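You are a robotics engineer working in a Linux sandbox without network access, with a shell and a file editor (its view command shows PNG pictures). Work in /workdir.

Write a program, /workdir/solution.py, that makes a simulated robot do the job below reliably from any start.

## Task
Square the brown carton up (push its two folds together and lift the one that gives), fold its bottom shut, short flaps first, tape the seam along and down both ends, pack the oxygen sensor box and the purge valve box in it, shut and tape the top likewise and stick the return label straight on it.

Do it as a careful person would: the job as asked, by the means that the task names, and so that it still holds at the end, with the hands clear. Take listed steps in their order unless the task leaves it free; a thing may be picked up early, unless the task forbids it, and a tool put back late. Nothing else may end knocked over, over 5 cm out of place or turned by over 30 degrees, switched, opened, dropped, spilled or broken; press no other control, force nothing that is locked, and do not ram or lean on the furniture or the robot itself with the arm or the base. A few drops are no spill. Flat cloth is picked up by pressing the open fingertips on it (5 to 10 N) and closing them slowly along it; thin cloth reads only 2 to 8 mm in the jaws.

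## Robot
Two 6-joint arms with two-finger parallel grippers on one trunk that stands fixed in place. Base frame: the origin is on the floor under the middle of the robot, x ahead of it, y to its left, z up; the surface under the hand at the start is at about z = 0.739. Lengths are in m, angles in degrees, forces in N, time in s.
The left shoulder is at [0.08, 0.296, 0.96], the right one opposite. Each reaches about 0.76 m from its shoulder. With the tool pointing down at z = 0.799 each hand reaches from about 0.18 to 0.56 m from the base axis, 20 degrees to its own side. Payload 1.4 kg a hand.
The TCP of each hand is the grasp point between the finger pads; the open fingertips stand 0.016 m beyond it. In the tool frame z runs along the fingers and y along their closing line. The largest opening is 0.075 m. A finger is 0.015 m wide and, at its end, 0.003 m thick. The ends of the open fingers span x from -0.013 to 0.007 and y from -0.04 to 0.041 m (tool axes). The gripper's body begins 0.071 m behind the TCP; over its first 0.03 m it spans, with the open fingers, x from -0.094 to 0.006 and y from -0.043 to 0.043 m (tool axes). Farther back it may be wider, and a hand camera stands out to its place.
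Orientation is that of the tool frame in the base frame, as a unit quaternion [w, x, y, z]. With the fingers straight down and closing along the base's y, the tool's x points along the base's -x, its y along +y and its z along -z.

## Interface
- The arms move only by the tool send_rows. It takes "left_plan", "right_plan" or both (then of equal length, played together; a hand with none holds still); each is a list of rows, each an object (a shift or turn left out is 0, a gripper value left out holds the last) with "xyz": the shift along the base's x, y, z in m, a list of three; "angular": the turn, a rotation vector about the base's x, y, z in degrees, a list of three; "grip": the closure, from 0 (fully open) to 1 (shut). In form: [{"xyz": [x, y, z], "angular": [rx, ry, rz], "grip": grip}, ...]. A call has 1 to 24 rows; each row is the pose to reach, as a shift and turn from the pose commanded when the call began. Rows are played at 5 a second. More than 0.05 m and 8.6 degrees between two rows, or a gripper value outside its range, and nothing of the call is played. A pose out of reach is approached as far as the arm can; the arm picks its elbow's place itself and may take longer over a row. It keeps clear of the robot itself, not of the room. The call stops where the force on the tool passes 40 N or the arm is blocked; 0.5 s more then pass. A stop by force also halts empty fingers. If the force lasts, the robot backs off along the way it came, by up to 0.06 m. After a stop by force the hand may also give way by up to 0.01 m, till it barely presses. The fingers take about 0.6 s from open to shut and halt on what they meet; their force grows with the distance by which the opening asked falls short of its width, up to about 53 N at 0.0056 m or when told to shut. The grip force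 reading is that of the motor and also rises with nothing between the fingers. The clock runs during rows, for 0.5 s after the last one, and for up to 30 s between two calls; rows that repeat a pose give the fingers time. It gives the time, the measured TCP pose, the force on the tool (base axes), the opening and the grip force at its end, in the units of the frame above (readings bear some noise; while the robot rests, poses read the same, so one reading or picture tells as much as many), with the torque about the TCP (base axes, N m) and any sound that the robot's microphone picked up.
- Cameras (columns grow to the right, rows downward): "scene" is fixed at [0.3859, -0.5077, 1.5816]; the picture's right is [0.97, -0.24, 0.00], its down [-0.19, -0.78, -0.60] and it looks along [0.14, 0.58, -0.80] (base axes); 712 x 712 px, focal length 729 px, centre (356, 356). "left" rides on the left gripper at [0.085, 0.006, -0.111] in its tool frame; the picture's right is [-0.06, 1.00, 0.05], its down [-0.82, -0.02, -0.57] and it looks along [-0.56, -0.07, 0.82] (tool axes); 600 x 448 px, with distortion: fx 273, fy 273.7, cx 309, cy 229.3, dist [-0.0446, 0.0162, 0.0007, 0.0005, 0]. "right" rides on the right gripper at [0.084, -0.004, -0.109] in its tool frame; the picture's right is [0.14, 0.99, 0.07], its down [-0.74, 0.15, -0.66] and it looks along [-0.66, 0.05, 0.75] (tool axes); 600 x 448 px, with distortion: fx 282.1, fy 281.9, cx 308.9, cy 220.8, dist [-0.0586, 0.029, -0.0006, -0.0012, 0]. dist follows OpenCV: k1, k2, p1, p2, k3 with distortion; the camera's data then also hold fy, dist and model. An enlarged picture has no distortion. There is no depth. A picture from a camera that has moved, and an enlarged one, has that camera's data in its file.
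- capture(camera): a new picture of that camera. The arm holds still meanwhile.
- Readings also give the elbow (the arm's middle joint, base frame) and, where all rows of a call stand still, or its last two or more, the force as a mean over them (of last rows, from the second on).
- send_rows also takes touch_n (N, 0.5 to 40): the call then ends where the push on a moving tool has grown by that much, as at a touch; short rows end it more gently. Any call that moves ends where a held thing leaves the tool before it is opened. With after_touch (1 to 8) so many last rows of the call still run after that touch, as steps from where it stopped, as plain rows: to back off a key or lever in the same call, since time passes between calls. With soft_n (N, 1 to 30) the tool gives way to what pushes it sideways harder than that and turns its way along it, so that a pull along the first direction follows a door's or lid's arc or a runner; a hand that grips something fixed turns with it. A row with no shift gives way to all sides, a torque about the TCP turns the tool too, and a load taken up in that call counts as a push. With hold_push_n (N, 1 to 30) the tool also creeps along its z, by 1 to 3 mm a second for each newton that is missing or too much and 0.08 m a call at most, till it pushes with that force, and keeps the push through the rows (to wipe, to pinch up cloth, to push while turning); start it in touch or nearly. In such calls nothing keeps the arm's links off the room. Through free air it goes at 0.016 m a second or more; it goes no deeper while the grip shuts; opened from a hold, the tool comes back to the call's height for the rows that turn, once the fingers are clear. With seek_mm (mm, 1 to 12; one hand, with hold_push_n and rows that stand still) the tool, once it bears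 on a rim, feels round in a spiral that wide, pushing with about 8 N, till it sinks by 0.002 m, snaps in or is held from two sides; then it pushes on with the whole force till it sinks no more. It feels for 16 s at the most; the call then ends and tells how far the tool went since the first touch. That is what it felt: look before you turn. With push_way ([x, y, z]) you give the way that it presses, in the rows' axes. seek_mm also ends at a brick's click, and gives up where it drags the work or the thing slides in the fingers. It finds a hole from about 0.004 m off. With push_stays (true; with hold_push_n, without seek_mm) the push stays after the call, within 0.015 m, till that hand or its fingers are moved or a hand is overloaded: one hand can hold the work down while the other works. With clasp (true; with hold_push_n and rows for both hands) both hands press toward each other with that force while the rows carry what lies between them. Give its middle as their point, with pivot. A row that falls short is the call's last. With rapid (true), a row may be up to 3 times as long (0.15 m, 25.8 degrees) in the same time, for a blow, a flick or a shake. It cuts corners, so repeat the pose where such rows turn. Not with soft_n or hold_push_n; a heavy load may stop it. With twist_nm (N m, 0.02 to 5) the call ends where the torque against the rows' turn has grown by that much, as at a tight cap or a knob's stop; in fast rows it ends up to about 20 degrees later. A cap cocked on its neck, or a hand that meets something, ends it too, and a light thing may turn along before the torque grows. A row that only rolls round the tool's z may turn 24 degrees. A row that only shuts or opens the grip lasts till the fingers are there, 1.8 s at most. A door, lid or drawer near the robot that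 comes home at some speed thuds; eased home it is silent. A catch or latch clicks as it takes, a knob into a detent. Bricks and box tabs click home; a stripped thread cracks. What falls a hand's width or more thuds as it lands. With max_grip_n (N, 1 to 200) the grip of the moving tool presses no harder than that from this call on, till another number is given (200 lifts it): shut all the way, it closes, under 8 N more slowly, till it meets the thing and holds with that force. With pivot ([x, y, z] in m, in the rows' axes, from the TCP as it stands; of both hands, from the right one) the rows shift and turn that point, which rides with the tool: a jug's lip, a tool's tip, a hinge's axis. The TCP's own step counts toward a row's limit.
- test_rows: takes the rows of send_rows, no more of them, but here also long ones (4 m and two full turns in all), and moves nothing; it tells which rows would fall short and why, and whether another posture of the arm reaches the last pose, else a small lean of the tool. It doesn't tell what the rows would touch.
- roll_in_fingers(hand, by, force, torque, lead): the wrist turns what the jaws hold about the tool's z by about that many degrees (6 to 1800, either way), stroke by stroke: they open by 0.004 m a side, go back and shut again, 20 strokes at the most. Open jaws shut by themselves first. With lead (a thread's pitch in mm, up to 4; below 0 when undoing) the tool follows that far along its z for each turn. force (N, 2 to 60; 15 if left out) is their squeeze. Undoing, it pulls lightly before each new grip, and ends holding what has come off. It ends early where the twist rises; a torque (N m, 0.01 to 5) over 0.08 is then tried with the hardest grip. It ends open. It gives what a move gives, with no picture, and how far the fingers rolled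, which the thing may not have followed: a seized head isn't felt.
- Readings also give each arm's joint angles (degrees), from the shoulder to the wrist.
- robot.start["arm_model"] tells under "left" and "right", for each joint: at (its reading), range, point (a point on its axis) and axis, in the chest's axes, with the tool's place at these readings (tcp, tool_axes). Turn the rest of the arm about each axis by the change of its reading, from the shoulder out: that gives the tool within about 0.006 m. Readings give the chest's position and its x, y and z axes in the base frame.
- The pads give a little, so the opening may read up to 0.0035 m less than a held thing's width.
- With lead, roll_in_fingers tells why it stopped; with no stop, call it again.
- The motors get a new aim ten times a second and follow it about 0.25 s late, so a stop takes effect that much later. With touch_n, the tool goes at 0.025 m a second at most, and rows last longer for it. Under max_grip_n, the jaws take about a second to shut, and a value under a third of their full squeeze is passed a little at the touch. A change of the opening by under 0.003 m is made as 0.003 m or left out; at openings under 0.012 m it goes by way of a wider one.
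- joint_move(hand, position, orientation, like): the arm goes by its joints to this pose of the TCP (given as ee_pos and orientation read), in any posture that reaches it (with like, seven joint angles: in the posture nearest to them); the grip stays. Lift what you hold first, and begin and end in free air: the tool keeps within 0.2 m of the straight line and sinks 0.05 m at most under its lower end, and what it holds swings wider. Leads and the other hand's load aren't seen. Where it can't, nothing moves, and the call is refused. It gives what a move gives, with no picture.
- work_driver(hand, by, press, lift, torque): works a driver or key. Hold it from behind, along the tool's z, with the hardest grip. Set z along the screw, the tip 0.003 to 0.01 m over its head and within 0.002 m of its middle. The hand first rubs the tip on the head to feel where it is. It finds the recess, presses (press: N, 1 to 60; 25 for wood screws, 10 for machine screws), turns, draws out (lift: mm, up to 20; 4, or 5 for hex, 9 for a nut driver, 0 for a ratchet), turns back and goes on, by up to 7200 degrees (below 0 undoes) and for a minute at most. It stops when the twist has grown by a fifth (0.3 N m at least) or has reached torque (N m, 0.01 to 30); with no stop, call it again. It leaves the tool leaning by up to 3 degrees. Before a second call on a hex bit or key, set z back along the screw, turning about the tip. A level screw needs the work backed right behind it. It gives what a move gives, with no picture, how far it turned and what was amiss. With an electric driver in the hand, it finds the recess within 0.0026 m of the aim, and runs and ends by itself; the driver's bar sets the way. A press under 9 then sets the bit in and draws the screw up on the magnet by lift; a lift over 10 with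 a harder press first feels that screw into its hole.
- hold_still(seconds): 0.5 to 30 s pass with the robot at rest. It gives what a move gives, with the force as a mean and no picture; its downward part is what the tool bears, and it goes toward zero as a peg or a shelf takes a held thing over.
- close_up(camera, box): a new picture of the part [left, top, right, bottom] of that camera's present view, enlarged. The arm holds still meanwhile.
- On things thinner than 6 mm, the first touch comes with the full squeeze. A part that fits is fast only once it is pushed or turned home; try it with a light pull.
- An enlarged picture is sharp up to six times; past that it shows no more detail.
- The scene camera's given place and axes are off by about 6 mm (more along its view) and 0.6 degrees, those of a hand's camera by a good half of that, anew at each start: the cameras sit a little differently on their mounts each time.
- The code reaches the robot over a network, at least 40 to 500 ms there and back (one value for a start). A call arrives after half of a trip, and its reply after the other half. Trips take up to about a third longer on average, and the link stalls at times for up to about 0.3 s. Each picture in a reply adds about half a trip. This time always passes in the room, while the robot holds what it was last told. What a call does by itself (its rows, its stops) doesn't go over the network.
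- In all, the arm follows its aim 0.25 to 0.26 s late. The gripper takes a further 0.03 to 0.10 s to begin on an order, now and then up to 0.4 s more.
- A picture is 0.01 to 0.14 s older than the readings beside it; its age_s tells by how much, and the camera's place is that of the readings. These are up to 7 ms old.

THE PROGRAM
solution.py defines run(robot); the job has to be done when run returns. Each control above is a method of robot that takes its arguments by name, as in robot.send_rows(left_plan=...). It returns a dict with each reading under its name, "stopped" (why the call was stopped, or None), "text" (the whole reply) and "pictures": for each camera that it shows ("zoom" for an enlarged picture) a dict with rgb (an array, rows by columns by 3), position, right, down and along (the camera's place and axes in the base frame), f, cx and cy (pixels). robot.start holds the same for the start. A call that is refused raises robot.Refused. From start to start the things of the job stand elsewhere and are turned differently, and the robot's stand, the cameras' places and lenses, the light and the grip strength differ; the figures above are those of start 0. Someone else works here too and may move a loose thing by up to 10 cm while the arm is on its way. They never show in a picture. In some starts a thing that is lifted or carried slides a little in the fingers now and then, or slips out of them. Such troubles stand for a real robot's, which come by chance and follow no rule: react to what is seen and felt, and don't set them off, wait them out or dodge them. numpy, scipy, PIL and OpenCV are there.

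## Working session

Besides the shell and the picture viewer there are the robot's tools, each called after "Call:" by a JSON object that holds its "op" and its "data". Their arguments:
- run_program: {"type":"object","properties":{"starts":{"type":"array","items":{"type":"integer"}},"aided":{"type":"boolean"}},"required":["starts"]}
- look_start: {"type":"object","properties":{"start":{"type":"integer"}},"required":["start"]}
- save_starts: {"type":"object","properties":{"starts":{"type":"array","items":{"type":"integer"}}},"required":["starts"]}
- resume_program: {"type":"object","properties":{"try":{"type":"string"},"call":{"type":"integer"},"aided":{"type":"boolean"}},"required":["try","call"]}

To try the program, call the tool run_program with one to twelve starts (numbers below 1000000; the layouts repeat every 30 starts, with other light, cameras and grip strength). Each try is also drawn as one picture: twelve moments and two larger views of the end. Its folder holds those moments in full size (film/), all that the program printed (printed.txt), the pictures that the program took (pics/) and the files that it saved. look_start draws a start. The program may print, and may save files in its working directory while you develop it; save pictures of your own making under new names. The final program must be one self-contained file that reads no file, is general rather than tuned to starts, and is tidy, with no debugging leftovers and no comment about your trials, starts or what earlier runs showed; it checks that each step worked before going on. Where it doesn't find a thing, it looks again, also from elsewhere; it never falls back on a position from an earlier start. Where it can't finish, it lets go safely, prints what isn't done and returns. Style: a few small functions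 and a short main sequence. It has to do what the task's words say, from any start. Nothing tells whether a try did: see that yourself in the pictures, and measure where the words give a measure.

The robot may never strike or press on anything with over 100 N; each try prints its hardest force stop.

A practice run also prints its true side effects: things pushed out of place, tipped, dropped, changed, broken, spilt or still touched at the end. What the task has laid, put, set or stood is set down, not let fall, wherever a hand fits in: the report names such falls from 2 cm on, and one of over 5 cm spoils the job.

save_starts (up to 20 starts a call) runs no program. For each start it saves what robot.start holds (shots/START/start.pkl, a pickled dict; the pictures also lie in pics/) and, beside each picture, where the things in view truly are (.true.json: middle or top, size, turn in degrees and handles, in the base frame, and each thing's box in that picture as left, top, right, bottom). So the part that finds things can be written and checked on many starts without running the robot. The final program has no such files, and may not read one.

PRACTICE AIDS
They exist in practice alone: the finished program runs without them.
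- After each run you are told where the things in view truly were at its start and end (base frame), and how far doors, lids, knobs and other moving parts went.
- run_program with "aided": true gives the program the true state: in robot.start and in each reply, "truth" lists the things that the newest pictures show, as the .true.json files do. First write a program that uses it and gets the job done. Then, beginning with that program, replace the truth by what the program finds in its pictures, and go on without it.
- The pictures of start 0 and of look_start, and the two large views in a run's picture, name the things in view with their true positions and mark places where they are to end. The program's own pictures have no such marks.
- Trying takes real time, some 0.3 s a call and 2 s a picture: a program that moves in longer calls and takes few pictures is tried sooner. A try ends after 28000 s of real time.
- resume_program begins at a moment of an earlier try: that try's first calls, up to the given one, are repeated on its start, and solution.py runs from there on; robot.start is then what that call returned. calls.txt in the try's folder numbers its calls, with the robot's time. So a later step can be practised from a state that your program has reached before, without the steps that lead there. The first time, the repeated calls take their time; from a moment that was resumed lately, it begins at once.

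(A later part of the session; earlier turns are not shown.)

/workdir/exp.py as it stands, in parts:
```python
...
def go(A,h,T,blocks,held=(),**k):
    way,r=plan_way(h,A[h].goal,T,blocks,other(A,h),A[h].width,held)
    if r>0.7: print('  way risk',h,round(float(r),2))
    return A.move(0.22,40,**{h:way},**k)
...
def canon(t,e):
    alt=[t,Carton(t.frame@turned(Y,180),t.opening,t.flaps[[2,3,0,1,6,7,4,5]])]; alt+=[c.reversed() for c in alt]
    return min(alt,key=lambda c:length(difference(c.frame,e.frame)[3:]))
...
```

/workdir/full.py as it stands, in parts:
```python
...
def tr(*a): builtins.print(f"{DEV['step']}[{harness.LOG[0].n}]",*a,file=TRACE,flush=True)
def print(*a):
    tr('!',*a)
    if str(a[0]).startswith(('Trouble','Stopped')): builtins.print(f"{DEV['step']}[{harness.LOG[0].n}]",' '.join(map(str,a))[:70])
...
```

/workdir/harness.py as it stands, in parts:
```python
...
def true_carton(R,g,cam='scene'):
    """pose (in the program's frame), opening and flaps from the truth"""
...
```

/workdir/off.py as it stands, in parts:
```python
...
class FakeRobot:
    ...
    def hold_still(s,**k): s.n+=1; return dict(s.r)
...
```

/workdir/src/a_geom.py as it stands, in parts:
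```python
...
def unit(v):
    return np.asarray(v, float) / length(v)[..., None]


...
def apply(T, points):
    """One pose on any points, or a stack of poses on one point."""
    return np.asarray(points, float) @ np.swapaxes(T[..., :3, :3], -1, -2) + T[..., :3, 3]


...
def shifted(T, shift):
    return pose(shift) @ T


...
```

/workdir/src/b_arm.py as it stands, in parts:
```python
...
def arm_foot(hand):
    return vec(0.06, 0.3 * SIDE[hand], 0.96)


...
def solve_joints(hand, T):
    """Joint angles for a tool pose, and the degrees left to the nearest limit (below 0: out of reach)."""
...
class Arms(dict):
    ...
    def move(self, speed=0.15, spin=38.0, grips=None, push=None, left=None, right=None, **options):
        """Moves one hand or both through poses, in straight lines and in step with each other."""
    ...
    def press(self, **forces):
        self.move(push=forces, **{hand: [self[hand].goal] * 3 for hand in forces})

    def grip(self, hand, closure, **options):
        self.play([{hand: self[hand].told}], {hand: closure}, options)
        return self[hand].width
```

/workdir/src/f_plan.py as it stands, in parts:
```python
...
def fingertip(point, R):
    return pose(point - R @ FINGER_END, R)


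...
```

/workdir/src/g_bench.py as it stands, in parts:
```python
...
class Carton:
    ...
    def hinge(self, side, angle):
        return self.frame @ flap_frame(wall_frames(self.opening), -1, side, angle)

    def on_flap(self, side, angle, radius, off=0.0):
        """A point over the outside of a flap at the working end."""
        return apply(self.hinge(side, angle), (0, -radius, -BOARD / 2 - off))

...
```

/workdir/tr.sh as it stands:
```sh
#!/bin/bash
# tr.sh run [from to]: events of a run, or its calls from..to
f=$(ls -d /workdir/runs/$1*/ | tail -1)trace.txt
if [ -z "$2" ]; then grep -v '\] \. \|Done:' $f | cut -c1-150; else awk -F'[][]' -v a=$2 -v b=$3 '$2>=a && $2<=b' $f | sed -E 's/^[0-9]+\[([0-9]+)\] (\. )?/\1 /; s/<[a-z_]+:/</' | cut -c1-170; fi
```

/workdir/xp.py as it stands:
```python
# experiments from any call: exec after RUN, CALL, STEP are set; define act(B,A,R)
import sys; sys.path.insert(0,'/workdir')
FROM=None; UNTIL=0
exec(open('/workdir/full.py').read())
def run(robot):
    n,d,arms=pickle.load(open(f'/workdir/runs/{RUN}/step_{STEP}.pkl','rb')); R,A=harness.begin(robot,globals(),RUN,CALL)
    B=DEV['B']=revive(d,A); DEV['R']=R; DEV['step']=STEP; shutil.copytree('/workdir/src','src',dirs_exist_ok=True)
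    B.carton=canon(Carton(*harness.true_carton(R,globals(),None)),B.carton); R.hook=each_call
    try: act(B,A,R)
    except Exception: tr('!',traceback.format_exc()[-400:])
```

```bash
cd /workdir && cat > solution.py <<'E'
RUN,CALL,STEP='089_start5',64,2
exec(open('/workdir/xp.py').read())
def act(B,A,R):
    f=B.carton.frame
    r=f@fingertip(vec(0.03,0,0.003),rot(Y,25)@aim(-Z,-Y)); B.go('right',shifted(r,0.03*Z),1); A.move(0.05,right=r); A.press(right=-22*Z)
    for lean in (rot(Y,-40),rot(X,25),rot(X,25)@rot(Y,-35)):
        l=f@fingertip(vec(-0.15,-0.10,0.001),lean@aim(-Z,-Y)); B.go('left',shifted(l,0.03*Z),1); A.move(0.05,left=l); A.press(left=-8*Z)
        for k in (0.3,0.6,0.9):
            A.move(0.05,push=dict(left=-8*Z+8*k*f[:3,0]),left=l)
        A.move(left=l); A.move(left=shifted(A['left'].goal,0.03*Z))
E
```

```text
(no output)
```

Call:
{"op": "resume_program", "data": {"try": "089_start5", "call": 64, "aided": true}}

```text
start 5: the program ran to its end; ended at 152 s after 27 calls; force stops 0; side effects: ship carton back is still touched; picture: runs/092_start5/film.png
truly, at the start (base frame, m): brown carton middle [0.525, -0.103, 0.734], turned -85.0 degrees; oxygen sensor box middle [0.386, 0.105, 0.75], turned 95.0 degrees; brown carton inside top [0.481, -0.106, 0.821], turned -85.0 degrees; purge valve box middle [0.492, 0.252, 0.753], turned 134.0 degrees; return label middle [0.642, 0.203, 0.807], turned -101.0 degrees; brown carton left bottom flap middle [0.433, -0.075, 0.741], turned to 0.0 degrees (shut 90.0, open 0.0); brown carton front bottom flap middle [0.432, -0.111, 0.734], turned to 0.0 degrees (shut 90.0, open 0.0); brown carton back bottom flap middle [0.447, -0.28, 0.744], turned to 0.0 degrees (shut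 90.0, open 0.0); brown carton left wall middle [0.522, -0.068, 0.741], turned to 2.0 degrees (shut 90.0, open 0.0); brown carton right bottom flap middle [0.454, -0.315, 0.737], turned to -0.0 degrees (shut 90.0, open 0.0); brown carton back wall middle [0.54, -0.272, 0.744], turned to 178.0 degrees (shut 90.0, open 0.0); brown carton right wall middle [0.543, -0.307, 0.737], turned to 2.0 degrees (shut 90.0, open 0.0); brown carton left top flap middle [0.612, -0.06, 0.741], turned to 0.0 degrees (shut 90.0, open 0.0); brown carton front top flap middle [0.619, -0.094, 0.734], turned to 0.0 degrees (shut 90.0, open 0.0); label feeder middle [0.668, 0.198, 0.77], turned -101.0 degrees; brown carton back top flap middle [0.634, -0.263, 0.744], turned to 0.0 degrees (shut 90.0, open 0.0)
truly, at the end (base frame, m): brown carton middle [0.488, -0.089, 0.734], turned -96.0 degrees; oxygen sensor box middle [0.408, 0.348, 0.75], turned -136.0 degrees; brown carton inside top [0.444, -0.084, 0.821], turned -96.0 degrees; purge valve box middle [0.492, 0.252, 0.753], turned 134.0 degrees; return label middle [0.642, 0.203, 0.807], turned -101.0 degrees; brown carton back wall middle [0.47, -0.258, 0.744], turned to 178.0 degrees (shut 90.0, open 0.0); brown carton left bottom flap middle [0.402, -0.044, 0.741], turned to 0.3 degrees (shut 90.0, open 0.0); brown carton right wall middle [0.466, -0.293, 0.737], turned to 2.0 degrees (shut 90.0, open 0.0); brown carton front bottom flap middle [0.395, -0.079, 0.734], turned to -0.0 degrees (shut 90.0, open 0.0); brown carton back bottom flap middle [0.376, -0.248, 0.744], turned to 0.0 degrees (shut 90.0, open 0.0); brown carton back top flap middle [0.563, -0.268, 0.744], turned to 0.0 degrees (shut 90.0, open 0.0); brown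 carton left wall middle [0.492, -0.054, 0.741], turned to 2.0 degrees (shut 90.0, open 0.0); brown carton right bottom flap middle [0.376, -0.283, 0.737], turned to -0.0 degrees (shut 90.0, open 0.0); brown carton right top flap middle [0.555, -0.303, 0.737], turned to -0.0 degrees (shut 90.0, open 0.0); brown carton front top flap middle [0.581, -0.099, 0.734], turned to 0.0 degrees (shut 90.0, open 0.0); brown carton left top flap middle [0.581, -0.064, 0.741], turned to 0.0 degrees (shut 90.0, open 0.0)
truly, parts that move: brown carton left bottom flap turns from 90 (shut) to 0 (open) degrees: 0 at the start, 0 to 0.4 on the way, 0.3 at the end; brown carton front bottom flap turns from 90 (shut) to 0 (open) degrees: 0 at the start, 0 to 0 on the way, -0 at the end; brown carton back bottom flap turns from 90 (shut) to 0 (open) degrees: 0 at the start, 0 to 0 on the way, 0 at the end; brown carton left wall turns from 90 (shut) to 0 (open) degrees: 2 at the start, 2 to 2 on the way, 2 at the end; brown carton right bottom flap turns from 90 (shut) to 0 (open) degrees: -0 at the start, -0 to -0 on the way, -0 at the end; brown carton back wall turns from 90 (shut) to 0 (open) degrees: 178 at the start, 178 to 178 on the way, 178 at the end; brown carton right wall turns from 90 (shut) to 0 (open) degrees: 2 at the start, 2 to 2 on the way, 2 at the end; brown carton left top flap turns from 90 (shut) to 0 (open) degrees: 0 at the start, 0 to 0 on the way, 0 at the end
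```

```bash
cd /workdir && ./tr.sh 092 65 100 | sed -E 's/op 2 fl [-0-9 ]+//; s/ ; .*//'
```

```text
65 go:120 off 0 0 0, 0 0 0 | 0 0 -3 F 2 -1 0
66  off 0 0 0, 0 0 0 | 0 0 -3 F 2 -1 0
67  off 0 0 0, 0 0 0 | 0 0 -3 F 1 -1 0
68 go:120 off 0 0 0, 0 0 0 | 0 0 1 F 0 0 1
69  off 0 0 0, 0 0 0 | 0 1 1 F 0 0 2
70  off 0 0 0, 0 0 0 | -1 1 0 F 0 1 9
71  off 0 0 0, 0 0 0 | -2 -1 1 F 3 1 8
72  off 0 0 0, 0 0 0 | -2 -1 1 F 3 4 9
73  off 0 0 0, 0 0 0 | -3 -4 1 F 2 4 5
74  off 0 0 0, 0 0 0 | -4 -2 2 F 1 -1 0
75  off 0 0 0, 0 0 0 | -2 -1 4 F -1 -1 -1
76 go:120 off 0 0 0, 0 0 0 | 0 1 1 F 1 0 1
77  off 0 0 0, 0 0 0 | 0 0 2 F -1 1 4
78  off 0 0 0, 0 0 0 | 0 0 2 F 1 -1 10
79  off 0 0 0, 0 0 0 | 0 0 2 F -1 5 11
80  off 0 0 0, 0 0 0 | 0 0 2 F -1 5 12
81  off 0 0 0, 0 0 0 | 0 -1 2 F 0 8 12
82  off 0 0 0, 0 0 0 | 0 0 2 F -1 0 4
83  off 0 0 0, 0 0 0 | -2 2 -2 F -1 2 -2
84 go:120 off 0 0 0, 0 0 0 | -1 1 -1 F 2 -2 -2
85  off 0 0 0, 0 0 0 | 2 -1 3 F 0 0 2
86  off 0 0 0, 0 0 0 | 2 0 3 F 0 -1 9
87  off 0 0 0, 0 0 0 | 0 -2 3 F 1 2 10
88  off 0 0 0, 0 0 0 | 0 -3 3 F -1 6 11
89  off 0 0 0, 0 0 0 | -2 -7 4 F 2 4 6
90  off 0 0 0, 0 0 0 | 0 -6 3 F -2 1 3
91  off 0 0 0, 0 0 0 | -4 -2 0 F 1 -1 -2
```

```bash
cd /workdir && cat wy.py | head -30; python3 wy.py 089_start5 107 112 l
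```

```text
"""wy.py run a b [hands]: tips in the true carton's face frame, joints and nearest gaps"""
exec(open('/workdir/off.py').read())
L=harness.readlog(sys.argv[1]); R=types.SimpleNamespace(truth={}); import glob
st=sorted((pickle.load(open(f,'rb')) for f in glob.glob(f'/workdir/runs/{sys.argv[1]}/step_*.pkl')),key=lambda s:s[0])
for l in L:
    harness.Log.note(R,l['reply']); R.mem=l['mem']
    if int(sys.argv[2])<=l['n']<=int(sys.argv[3]) and 'left_ee_pos' in l['reply']:
        e=Carton(**[s for s in st if s[0]<l['n']][-1][1]['carton'])
        c=canon(Carton(*harness.true_carton(R,globals(),None)),e); A={}
        for h in HANDS: A[h]=Arm.__new__(Arm); A[h].__dict__.update(l['arms'][h]); A[h].note(l['reply'])
        table=[(pose((0.75,-0.2,R.mem['C'][2,3]-0.05)),vec(0.55,1,0.05))]
        print(l['n'],*[f"{(1000*apply(inv(c.face()),A[h].tip())).round().astype(int)} z{(A[h].at()[:3,2]@c.face()[:3,:3]).round(2)} {why(h,A[h].at(),table+c.blocks(),arm_balls(OTHER[h],A[OTHER[h]].joints(),A[OTHER[h]].width),A[h].width,A[h].held)} |" for h in HANDS if len(sys.argv)<5 or h[0] in sys.argv[4]])
107 [-142   18   56] z[ 0.76  0.07 -0.65] [-43 -11 124  17   2  11] spare 51  |
108 [-122   21   51] z[ 0.76  0.07 -0.65] [-44  -6 122  16   1  10] spare 53  |
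109 [-112   43   42] z[ 0.74 -0.02 -0.67] [-44  -4 120  15   1  10] spare 55  |
110 [-105   63   31] z[ 0.71 -0.08 -0.7 ] [-44  -1 119  16   1  10] spare 56  |
111 [-102   71   17] z[ 0.69 -0.11 -0.72] [-45   1 118  17   0  10] spare 57 fing-things 5 |
112 [-101   76    5] z[ 0.66 -0.11 -0.74] [-45   4 117  17   0   9] spare 58 fing-things 1 |
```

```bash
cd /workdir && cat > solution.py <<'E'
RUN,CALL,STEP='089_start5',107,4
exec(open('/workdir/xp.py').read())
def act(B,A,R):
    R0=A['left'].goal[:3,:3]
    def trial(lean):
        c=canon(Carton(*harness.true_carton(R,globals(),None)),B.carton); n=c.hinge(LEFT,0)[:3,2]; ax=np.cross(Z,n)
        P=lambda off:fingertip(c.on_flap(LEFT,3,0.06,off),rot(ax,lean)@R0)
        A.move(0.05,left=P(0.015)); A.move(0.03,left=P(0.005))
        for d in (0,1.5):
            A.move(0.03,push=dict(left=3*n-d*Z,right=-3*n-6*Z),left=P(0.005),right=A['right'].goal); R.hold_still(seconds=3)
        A.move(0.03,push=dict(right=-6*Z),left=P(0.02),right=A['right'].goal)
    trial(0); trial(-20); A.grip('right',0.97); trial(0)
E
```

```text
(no output)
```

Call:
{"op": "resume_program", "data": {"try": "089_start5", "call": 107, "aided": true}}

```text
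start 5: the program ran to its end; ended at 270 s after 22 calls; force stops 0; side effects: ship carton right bottom is still touched; picture: runs/093_start5/film.png
truly, at the start (base frame, m): brown carton middle [0.525, -0.103, 0.734], turned -85.0 degrees; oxygen sensor box middle [0.386, 0.105, 0.75], turned 95.0 degrees; brown carton inside top [0.481, -0.106, 0.821], turned -85.0 degrees; purge valve box middle [0.492, 0.252, 0.753], turned 134.0 degrees; return label middle [0.642, 0.203, 0.807], turned -101.0 degrees; brown carton left bottom flap middle [0.433, -0.075, 0.741], turned to 0.0 degrees (shut 90.0, open 0.0); brown carton front bottom flap middle [0.432, -0.111, 0.734], turned to 0.0 degrees (shut 90.0, open 0.0); brown carton back bottom flap middle [0.447, -0.28, 0.744], turned to 0.0 degrees (shut 90.0, open 0.0); brown carton left wall middle [0.522, -0.068, 0.741], turned to 2.0 degrees (shut 90.0, open 0.0); brown carton right bottom flap middle [0.454, -0.315, 0.737], turned to -0.0 degrees (shut 90.0, open 0.0); brown carton back wall middle [0.54, -0.272, 0.744], turned to 178.0 degrees (shut 90.0, open 0.0); brown carton right wall middle [0.543, -0.307, 0.737], turned to 2.0 degrees (shut 90.0, open 0.0); brown carton left top flap middle [0.612, -0.06, 0.741], turned to 0.0 degrees (shut 90.0, open 0.0); brown carton front top flap middle [0.619, -0.094, 0.734], turned to 0.0 degrees (shut 90.0, open 0.0); label feeder middle [0.668, 0.198, 0.77], turned -101.0 degrees; brown carton back top flap middle [0.634, -0.263, 0.744], turned to 0.0 degrees (shut 90.0, open 0.0)
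truly, at the end (base frame, m): brown carton middle [0.351, -0.132, 0.869], turned -48.0 degrees; brown carton inside top [0.415, -0.074, 0.913], turned -48.0 degrees; purge valve box middle [0.492, 0.252, 0.753], turned 134.0 degrees; return label middle [0.642, 0.203, 0.807], turned -101.0 degrees; brown carton right bottom flap middle [0.491, -0.155, 0.953], turned to 29.3 degrees (shut 90.0, open 0.0); brown carton left bottom flap middle [0.341, 0.007, 0.959], turned to 1.4 degrees (shut 90.0, open 0.0); brown carton back bottom flap middle [0.493, -0.031, 0.963], turned to -1.5 degrees (shut 90.0, open 0.0); brown carton right wall middle [0.504, -0.172, 0.869], turned to 82.9 degrees (shut 90.0, open 0.0); brown carton left wall middle [0.34, 0.008, 0.869], turned to 82.9 degrees (shut 90.0, open 0.0); brown carton front bottom flap middle [0.351, -0.132, 0.963], turned to 0.0 degrees (shut 90.0, open 0.0); brown carton back wall middle [0.493, -0.032, 0.869], turned to 97.1 degrees (shut 90.0, open 0.0); brown carton right top flap middle [0.503, -0.172, 0.779], turned to 0.0 degrees (shut 90.0, open 0.0); brown carton left top flap middle [0.34, 0.008, 0.779], turned to 0.0 degrees (shut 90.0, open 0.0); brown carton back top flap middle [0.492, -0.032, 0.775], turned to 1.2 degrees (shut 90.0, open 0.0); brown carton front top flap middle [0.351, -0.132, 0.775], turned to 0.4 degrees (shut 90.0, open 0.0); leaflet middle [0.859, -0.147, 0.865], turned -92.0 degrees
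truly, parts that move: brown carton left bottom flap turns from 90 (shut) to 0 (open) degrees: 0 at the start, 0 to 7.3 on the way, 1.4 at the end; brown carton front bottom flap turns from 90 (shut) to 0 (open) degrees: 0 at the start, 0 to 0 on the way, 0 at the end; brown carton back bottom flap turns from 90 (shut) to 0 (open) degrees: 0 at the start, -5.4 to 0.1 on the way, -1.5 at the end; brown carton left wall turns from 90 (shut) to 0 (open) degrees: 2 at the start, 2 to 135 on the way, 82.9 at the end; brown carton right bottom flap turns from 90 (shut) to 0 (open) degrees: -0 at the start, -0 to 58.2 on the way, 29.3 at the end; brown carton back wall turns from 90 (shut) to 0 (open) degrees: 178 at the start, 45 to 178 on the way, 97.1 at the end; brown carton right wall turns from 90 (shut) to 0 (open) degrees: 2 at the start, 2 to 135 on the way, 82.9 at the end; brown carton left top flap turns from 90 (shut) to 0 (open) degrees: 0 at the start, 0 to 0 on the way, 0 at the end
```

```bash
cd /workdir && ./tr.sh 093 108 140
```

```text
108  off 0 0 0, 0 0 0 op 86 fl 0 30 -2 0 | 0 1 -3 F 0 1 -1 ; -2 2 -1 F -2 0 1 
109  off 0 0 0, 0 0 0 op 86 fl 0 30 -2 2 | -1 2 -2 F -1 4 1 ; -2 2 -1 F -2 -1 0 
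110  off -2 -1 0, 0 0 1 op 85 fl 0 30 -2 7 | 4 -4 6 F 1 1 1 ; -2 4 -1 F 0 0 6 
111  off -4 -3 0, 0 0 3 op 83 fl 0 30 -2 7 | 5 -4 6 F -1 2 0 ; -2 5 -1 F 0 -2 4 
112  off -5 -4 0, 0 0 3 op 83 fl 0 30 -2 6 | 3 -4 2 F -2 2 -1 ; -2 5 -1 F -1 -2 4 
113  off -5 -4 0, 0 0 3 op 83 fl 0 30 -2 6 | 3 -4 2 F -1 3 -1 ; -2 5 -1 F -2 -2 4 
114  off -5 -3 0, 0 0 3 op 83 fl 0 29 -2 1 | 1 -1 0 F 2 -3 1 ; -1 2 -1 F 0 1 6 
115  off -5 -3 0, 0 0 3 op 83 fl 0 29 -2 1 | 1 0 0 F 4 -2 1 ; -1 2 -1 F -1 0 5 
116  off -5 -3 0, 0 0 3 op 83 fl 0 29 -2 1 | 0 3 -3 F -1 2 -1 ; -1 2 -1 F -1 2 6 
117  off -5 -3 0, 0 0 3 op 83 fl 0 29 -2 4 | 2 -3 7 F -2 3 0 ; -2 5 -1 F -1 -2 4 
118  off -5 -3 0, 0 0 3 op 83 fl 0 29 -2 4 | 2 -3 7 F -2 2 -1 ; -2 5 -1 F 0 -2 5 
119  off -5 -3 0, 0 0 3 op 83 fl 0 29 -2 3 | 0 -2 2 F -1 3 -1 ; -2 5 -1 F -1 -2 6 
120  off -5 -3 0, 0 0 3 op 83 fl 0 29 -2 3 | 0 -2 2 F -1 2 0 ; -2 5 -1 F -1 -1 5 
121  off -5 -3 0, 0 0 3 op 83 fl 0 29 -2 1 | -1 0 1 F 2 -1 0 ; -2 2 -1 F 0 0 6 
122  off -5 -3 0, 0 0 3 op 83 fl 0 29 -2 1 | -1 0 1 F 2 -2 1 ; -2 2 -1 F -1 0 5 
123  off -5 -3 0, 0 0 3 op 83 fl 0 29 -2 1 | -1 1 -1 F -2 3 -2 ; -2 2 -1 F 0 0 5 
124  off -5 -3 0, 0 0 3 op 83 fl 0 29 -2 2 | 0 2 -1 F -2 3 0 ; -2 2 -1 F -1 0 5 
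125  off -5 -3 0, 0 0 3 op 83 fl 0 29 -2 7 | 3 -5 6 F -2 3 -1 ; -2 5 -1 F -1 -2 4 
126  off -5 -3 0, 0 0 3 op 83 fl 0 29 -2 7 | 3 -5 6 F -1 3 0 ; -2 5 -1 F -1 -3 5 
127  off -5 -3 0, 0 0 3 op 83 fl 0 29 -2 7 | 2 -4 2 F -1 3 0 ; -2 5 -1 F 0 -1 4 
128  off -5 -3 0, 0 0 3 op 83 fl 0 29 -2 7 | 2 -4 2 F -1 3 0 ; -2 5 -1 F -2 -2 5 
129  off -5 -3 0, 0 0 3 op 83 fl 0 29 -2 1 | -1 -1 1 F 1 -2 1 ; -2 2 -1 F 0 -1 4 
```

```bash
cd /workdir && cat > solution.py <<'E'
RUN,CALL,STEP='089_start5',64,2
exec(open('/workdir/xp.py').read())
def act(B,A,R):
    f=B.carton.frame
    r=f@fingertip(vec(0.03,0,0.003),rot(Y,25)@aim(-Z,-Y)); B.go('right',shifted(r,0.03*Z),1); A.move(0.05,right=r); A.press(right=-22*Z)
    for lean in (-38,-25,-12):
        l=f@fingertip(vec(-0.15,-0.10,0.003),rot(Y,lean)@aim(-Z,X)) if 0 else f@fingertip(vec(-0.15,-0.10,0.003),rot(Z,-70)@rot(X,lean)@aim(-Z,-Y))
        tr('lean',lean,solve_joints('left',l)[1].round()); B.go('left',shifted(l,0.03*Z),1); A.move(0.05,left=l); A.press(left=-8*Z)
        for k in (0.25,0.5):
            A.move(0.05,push=dict(left=-8*Z+8*k*f[:3,1]),left=l)
        A.move(left=shifted(A['left'].goal,0.03*Z))
    A.press(right=-10*Z)
    for k in (0.2,0.35,0.5,0.65): A.move(0.05,push=dict(right=-10*Z+10*k*f[:3,0]),right=r)
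E
```

```text
(no output)
```

Call:
{"op": "resume_program", "data": {"try": "089_start5", "call": 64, "aided": true}}

```text
start 5: the program ran to its end; ended at 124 s after 3 calls; force stops 0; side effects: ship carton back is still touched; picture: runs/094_start5/film.png
truly, at the start (base frame, m): brown carton middle [0.525, -0.103, 0.734], turned -85.0 degrees; oxygen sensor box middle [0.386, 0.105, 0.75], turned 95.0 degrees; brown carton inside top [0.481, -0.106, 0.821], turned -85.0 degrees; purge valve box middle [0.492, 0.252, 0.753], turned 134.0 degrees; return label middle [0.642, 0.203, 0.807], turned -101.0 degrees; brown carton left bottom flap middle [0.433, -0.075, 0.741], turned to 0.0 degrees (shut 90.0, open 0.0); brown carton front bottom flap middle [0.432, -0.111, 0.734], turned to 0.0 degrees (shut 90.0, open 0.0); brown carton back bottom flap middle [0.447, -0.28, 0.744], turned to 0.0 degrees (shut 90.0, open 0.0); brown carton left wall middle [0.522, -0.068, 0.741], turned to 2.0 degrees (shut 90.0, open 0.0); brown carton right bottom flap middle [0.454, -0.315, 0.737], turned to -0.0 degrees (shut 90.0, open 0.0); brown carton back wall middle [0.54, -0.272, 0.744], turned to 178.0 degrees (shut 90.0, open 0.0); brown carton right wall middle [0.543, -0.307, 0.737], turned to 2.0 degrees (shut 90.0, open 0.0); brown carton left top flap middle [0.612, -0.06, 0.741], turned to 0.0 degrees (shut 90.0, open 0.0); brown carton front top flap middle [0.619, -0.094, 0.734], turned to 0.0 degrees (shut 90.0, open 0.0); label feeder middle [0.668, 0.198, 0.77], turned -101.0 degrees; brown carton back top flap middle [0.634, -0.263, 0.744], turned to 0.0 degrees (shut 90.0, open 0.0)
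truly, at the end (base frame, m): brown carton middle [0.488, -0.089, 0.734], turned -96.0 degrees; oxygen sensor box middle [0.408, 0.348, 0.75], turned -136.0 degrees; brown carton inside top [0.444, -0.084, 0.821], turned -96.0 degrees; purge valve box middle [0.492, 0.252, 0.753], turned 134.0 degrees; return label middle [0.642, 0.203, 0.807], turned -101.0 degrees; brown carton back wall middle [0.47, -0.258, 0.744], turned to 178.0 degrees (shut 90.0, open 0.0); brown carton right wall middle [0.466, -0.293, 0.737], turned to 2.0 degrees (shut 90.0, open 0.0); brown carton back bottom flap middle [0.376, -0.248, 0.744], turned to 0.0 degrees (shut 90.0, open 0.0); brown carton back top flap middle [0.563, -0.268, 0.744], turned to 0.0 degrees (shut 90.0, open 0.0); brown carton right bottom flap middle [0.376, -0.283, 0.737], turned to -0.0 degrees (shut 90.0, open 0.0); brown carton right top flap middle [0.555, -0.303, 0.737], turned to -0.0 degrees (shut 90.0, open 0.0); brown carton front bottom flap middle [0.395, -0.079, 0.734], turned to 0.0 degrees (shut 90.0, open 0.0); brown carton front top flap middle [0.581, -0.099, 0.734], turned to 0.0 degrees (shut 90.0, open 0.0); brown carton left wall middle [0.492, -0.054, 0.741], turned to 2.0 degrees (shut 90.0, open 0.0); brown carton left bottom flap middle [0.403, -0.044, 0.741], turned to 0.0 degrees (shut 90.0, open 0.0); brown carton left top flap middle [0.581, -0.064, 0.741], turned to 0.0 degrees (shut 90.0, open 0.0)
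truly, parts that move: brown carton left bottom flap turns from 90 (shut) to 0 (open) degrees: 0 at the start, 0 to 0 on the way, 0 at the end; brown carton front bottom flap turns from 90 (shut) to 0 (open) degrees: 0 at the start, 0 to 0 on the way, 0 at the end; brown carton back bottom flap turns from 90 (shut) to 0 (open) degrees: 0 at the start, 0 to 0 on the way, 0 at the end; brown carton left wall turns from 90 (shut) to 0 (open) degrees: 2 at the start, 2 to 2 on the way, 2 at the end; brown carton right bottom flap turns from 90 (shut) to 0 (open) degrees: -0 at the start, -0 to -0 on the way, -0 at the end; brown carton back wall turns from 90 (shut) to 0 (open) degrees: 178 at the start, 178 to 178 on the way, 178 at the end; brown carton right wall turns from 90 (shut) to 0 (open) degrees: 2 at the start, 2 to 2 on the way, 2 at the end; brown carton left top flap turns from 90 (shut) to 0 (open) degrees: 0 at the start, 0 to 0 on the way, 0 at the end
```

```bash
cd /workdir && ./tr.sh 094 67 100 | sed -E 's/op 2 fl [-0-9 ]+//'; tail -2 runs/094*/trace.txt | cut -c1-100
```

```text
67  off 0 0 0, 0 0 0 | 0 0 -3 F 1 -1 0 ; 0 0 1 F -1 2 24 
67 lean -38 -48.0
67 ! line 8, in act
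<run_path>.Failed: the left hand does not reach that far
```

```bash
cd /workdir && cat > solution.py <<'E'
RUN,CALL,STEP='089_start5',64,2
exec(open('/workdir/xp.py').read())
def act(B,A,R):
    f=B.carton.frame; p=apply(f,(-0.15,-0.10,0.003)); out=unit((p-arm_foot('left'))*(1,1,0)); side=np.cross(Z,out)
    r=f@fingertip(vec(0.03,0,0.003),rot(Y,25)@aim(-Z,-Y)); B.go('right',shifted(r,0.03*Z),1); A.move(0.05,right=r); A.press(right=-22*Z)
    for lean in (38,25,12):
        l=fingertip(p,rot(side,-lean)@aim(-Z,-out))
        tr('lean',lean,solve_joints('left',l)[1].round()); B.go('left',shifted(l,0.03*Z),1); A.move(0.05,left=l); A.press(left=-8*Z)
        for k in (0.25,0.5):
            A.move(0.05,push=dict(left=-8*Z+8*k*side),left=l)
        A.move(left=shifted(A['left'].goal,0.03*Z))
    A.press(right=-10*Z)
    for k in (0.2,0.35,0.5,0.65): A.move(0.05,push=dict(right=-10*Z+10*k*f[:3,0]),right=r)
E
python3 - <<'E'
exec(open('/workdir/off.py').read())
p=vec(0.39,-0.02,0.745); out=unit((p-arm_foot('left'))*(1,1,0)); side=np.cross(Z,out)
print([solve_joints('left',fingertip(p,rot(side,-l)@aim(-Z,-out)))[1] for l in (38,25,12)])
E
```

```text
[np.float64(56.92939933224035), np.float64(70.63781163987886), np.float64(41.23997689896766)]
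```

Call:
{"op": "resume_program", "data": {"try": "089_start5", "call": 64, "aided": true}}

```text
start 5: the program ran to its end; ended at 153 s after 26 calls; force stops 0; side effects: ship carton back is still touched; picture: runs/095_start5/film.png
truly, at the start (base frame, m): brown carton middle [0.525, -0.103, 0.734], turned -85.0 degrees; oxygen sensor box middle [0.386, 0.105, 0.75], turned 95.0 degrees; brown carton inside top [0.481, -0.106, 0.821], turned -85.0 degrees; purge valve box middle [0.492, 0.252, 0.753], turned 134.0 degrees; return label middle [0.642, 0.203, 0.807], turned -101.0 degrees; brown carton left bottom flap middle [0.433, -0.075, 0.741], turned to 0.0 degrees (shut 90.0, open 0.0); brown carton front bottom flap middle [0.432, -0.111, 0.734], turned to 0.0 degrees (shut 90.0, open 0.0); brown carton back bottom flap middle [0.447, -0.28, 0.744], turned to 0.0 degrees (shut 90.0, open 0.0); brown carton left wall middle [0.522, -0.068, 0.741], turned to 2.0 degrees (shut 90.0, open 0.0); brown carton right bottom flap middle [0.454, -0.315, 0.737], turned to -0.0 degrees (shut 90.0, open 0.0); brown carton back wall middle [0.54, -0.272, 0.744], turned to 178.0 degrees (shut 90.0, open 0.0); brown carton right wall middle [0.543, -0.307, 0.737], turned to 2.0 degrees (shut 90.0, open 0.0); brown carton left top flap middle [0.612, -0.06, 0.741], turned to 0.0 degrees (shut 90.0, open 0.0); brown carton front top flap middle [0.619, -0.094, 0.734], turned to 0.0 degrees (shut 90.0, open 0.0); label feeder middle [0.668, 0.198, 0.77], turned -101.0 degrees; brown carton back top flap middle [0.634, -0.263, 0.744], turned to 0.0 degrees (shut 90.0, open 0.0)
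truly, at the end (base frame, m): brown carton middle [0.488, -0.089, 0.734], turned -96.0 degrees; oxygen sensor box middle [0.408, 0.348, 0.75], turned -136.0 degrees; brown carton inside top [0.444, -0.084, 0.821], turned -96.0 degrees; purge valve box middle [0.492, 0.252, 0.753], turned 134.0 degrees; return label middle [0.642, 0.203, 0.807], turned -101.0 degrees; brown carton back wall middle [0.469, -0.258, 0.744], turned to 178.0 degrees (shut 90.0, open 0.0); brown carton left bottom flap middle [0.403, -0.044, 0.741], turned to 0.3 degrees (shut 90.0, open 0.0); brown carton front bottom flap middle [0.395, -0.079, 0.734], turned to 0.0 degrees (shut 90.0, open 0.0); brown carton right wall middle [0.466, -0.293, 0.737], turned to 2.0 degrees (shut 90.0, open 0.0); brown carton back bottom flap middle [0.376, -0.248, 0.744], turned to 0.0 degrees (shut 90.0, open 0.0); brown carton back top flap middle [0.563, -0.268, 0.744], turned to 0.0 degrees (shut 90.0, open 0.0); brown carton left wall middle [0.492, -0.054, 0.741], turned to 2.0 degrees (shut 90.0, open 0.0); brown carton right bottom flap middle [0.376, -0.283, 0.737], turned to -0.0 degrees (shut 90.0, open 0.0); brown carton right top flap middle [0.555, -0.303, 0.737], turned to -0.0 degrees (shut 90.0, open 0.0); brown carton front top flap middle [0.581, -0.099, 0.734], turned to 0.0 degrees (shut 90.0, open 0.0); brown carton left top flap middle [0.581, -0.064, 0.741], turned to 0.0 degrees (shut 90.0, open 0.0)
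truly, parts that move: brown carton left bottom flap turns from 90 (shut) to 0 (open) degrees: 0 at the start, 0 to 0.4 on the way, 0.3 at the end; brown carton front bottom flap turns from 90 (shut) to 0 (open) degrees: 0 at the start, 0 to 0 on the way, 0 at the end; brown carton back bottom flap turns from 90 (shut) to 0 (open) degrees: 0 at the start, 0 to 0 on the way, 0 at the end; brown carton left wall turns from 90 (shut) to 0 (open) degrees: 2 at the start, 2 to 2 on the way, 2 at the end; brown carton right bottom flap turns from 90 (shut) to 0 (open) degrees: -0 at the start, -0 to -0 on the way, -0 at the end; brown carton back wall turns from 90 (shut) to 0 (open) degrees: 178 at the start, 178 to 178 on the way, 178 at the end; brown carton right wall turns from 90 (shut) to 0 (open) degrees: 2 at the start, 2 to 2 on the way, 2 at the end; brown carton left top flap turns from 90 (shut) to 0 (open) degrees: 0 at the start, 0 to 0 on the way, 0 at the end
```

```bash
cd /workdir && ./tr.sh 095 67 100 | sed -E 's/op 2 fl [-0-9 ]+//'
```

```text
67  off 0 0 0, 0 0 0 | 0 0 -3 F 1 -1 0 ; 0 -2 1 F 1 1 24 
67 lean 38 56.0
68 go:120 off 0 0 0, 0 0 0 | 0 1 -1 F 2 -1 -2 ; 0 -1 1 F 2 0 25 
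69  off 0 0 0, 0 0 0 | 1 1 2 F 0 1 0 ; 0 -1 1 F -1 -2 24 
70  off 0 0 0, 0 0 0 | 0 1 1 F 2 1 8 ; 0 -1 1 F 0 0 24 
71  off 0 0 0, 0 0 0 | 1 3 1 F 0 -1 10 ; 0 -1 1 F 0 -1 21 
72  off 0 0 0, 0 0 0 | 2 3 1 F -3 -2 10 ; 0 -1 1 F -2 0 23 
73  off 0 0 0, 0 0 0 | -1 4 -3 F 1 -1 -2 ; 0 -1 1 F 0 0 23 
73 lean 25 72.0
74 go:120 off 0 0 0, 0 0 0 | 1 1 1 F -1 2 0 ; 0 -1 1 F 0 -1 23 
75  off 0 0 0, 0 0 0 | 0 1 1 F 0 1 2 ; 0 -1 1 F 0 0 23 
76  off 0 0 0, 0 0 0 | 0 1 0 F 2 -1 11 ; 0 -1 1 F 0 -1 22 
77  off 0 0 0, 0 0 0 | 1 3 0 F -1 0 10 ; 0 -1 1 F -2 0 22 
78  off 0 0 0, 0 0 0 | 2 3 0 F -2 -3 9 ; 0 -1 1 F 0 1 24 
79  off 0 0 0, 0 0 0 | -4 3 -4 F 2 -2 -3 ; 0 -1 1 F 0 0 24 
79 lean 12 43.0
80 go:120 off 0 0 0, 0 0 0 | 1 0 1 F -4 4 0 ; 0 -1 1 F -2 -1 23 
81  off 0 0 0, 0 0 0 | 1 2 1 F -2 2 1 ; 0 -1 1 F 0 0 23 
82  off 0 0 0, 0 0 0 | -1 1 -1 F 0 0 8 ; 0 -1 1 F 0 0 23 
83  off 0 0 0, 0 0 0 | 0 3 -2 F -2 0 8 ; 0 -1 1 F 0 -1 23 
84  off 0 0 0, 0 0 0 | 1 3 -1 F 0 -3 8 ; 0 -1 1 F -1 -1 23 
85  off 0 0 0, 0 0 0 | 2 -1 -1 F 3 -4 -1 ; 0 -1 1 F 0 0 24 
86  off 0 0 0, 0 0 0 | 3 -1 -1 F 0 -1 0 ; 0 0 1 F -1 -1 12 
87  off 0 0 0, 0 0 0 | 3 -1 -1 F 1 -1 -2 ; 0 -2 1 F 0 2 13 
88  off 0 0 0, 0 0 0 | 3 -1 -1 F 1 -1 -1 ; 1 -3 1 F 0 3 12 
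89  off 0 0 0, 0 0 0 | 3 -1 -1 F 0 -1 -1 ; 0 -3 1 F -1 4 13 
90  off 0 0 0, 0 0 0 | 3 -1 -1 F 1 -2 0 ; 1 -3 1 F 2 5 13 
```

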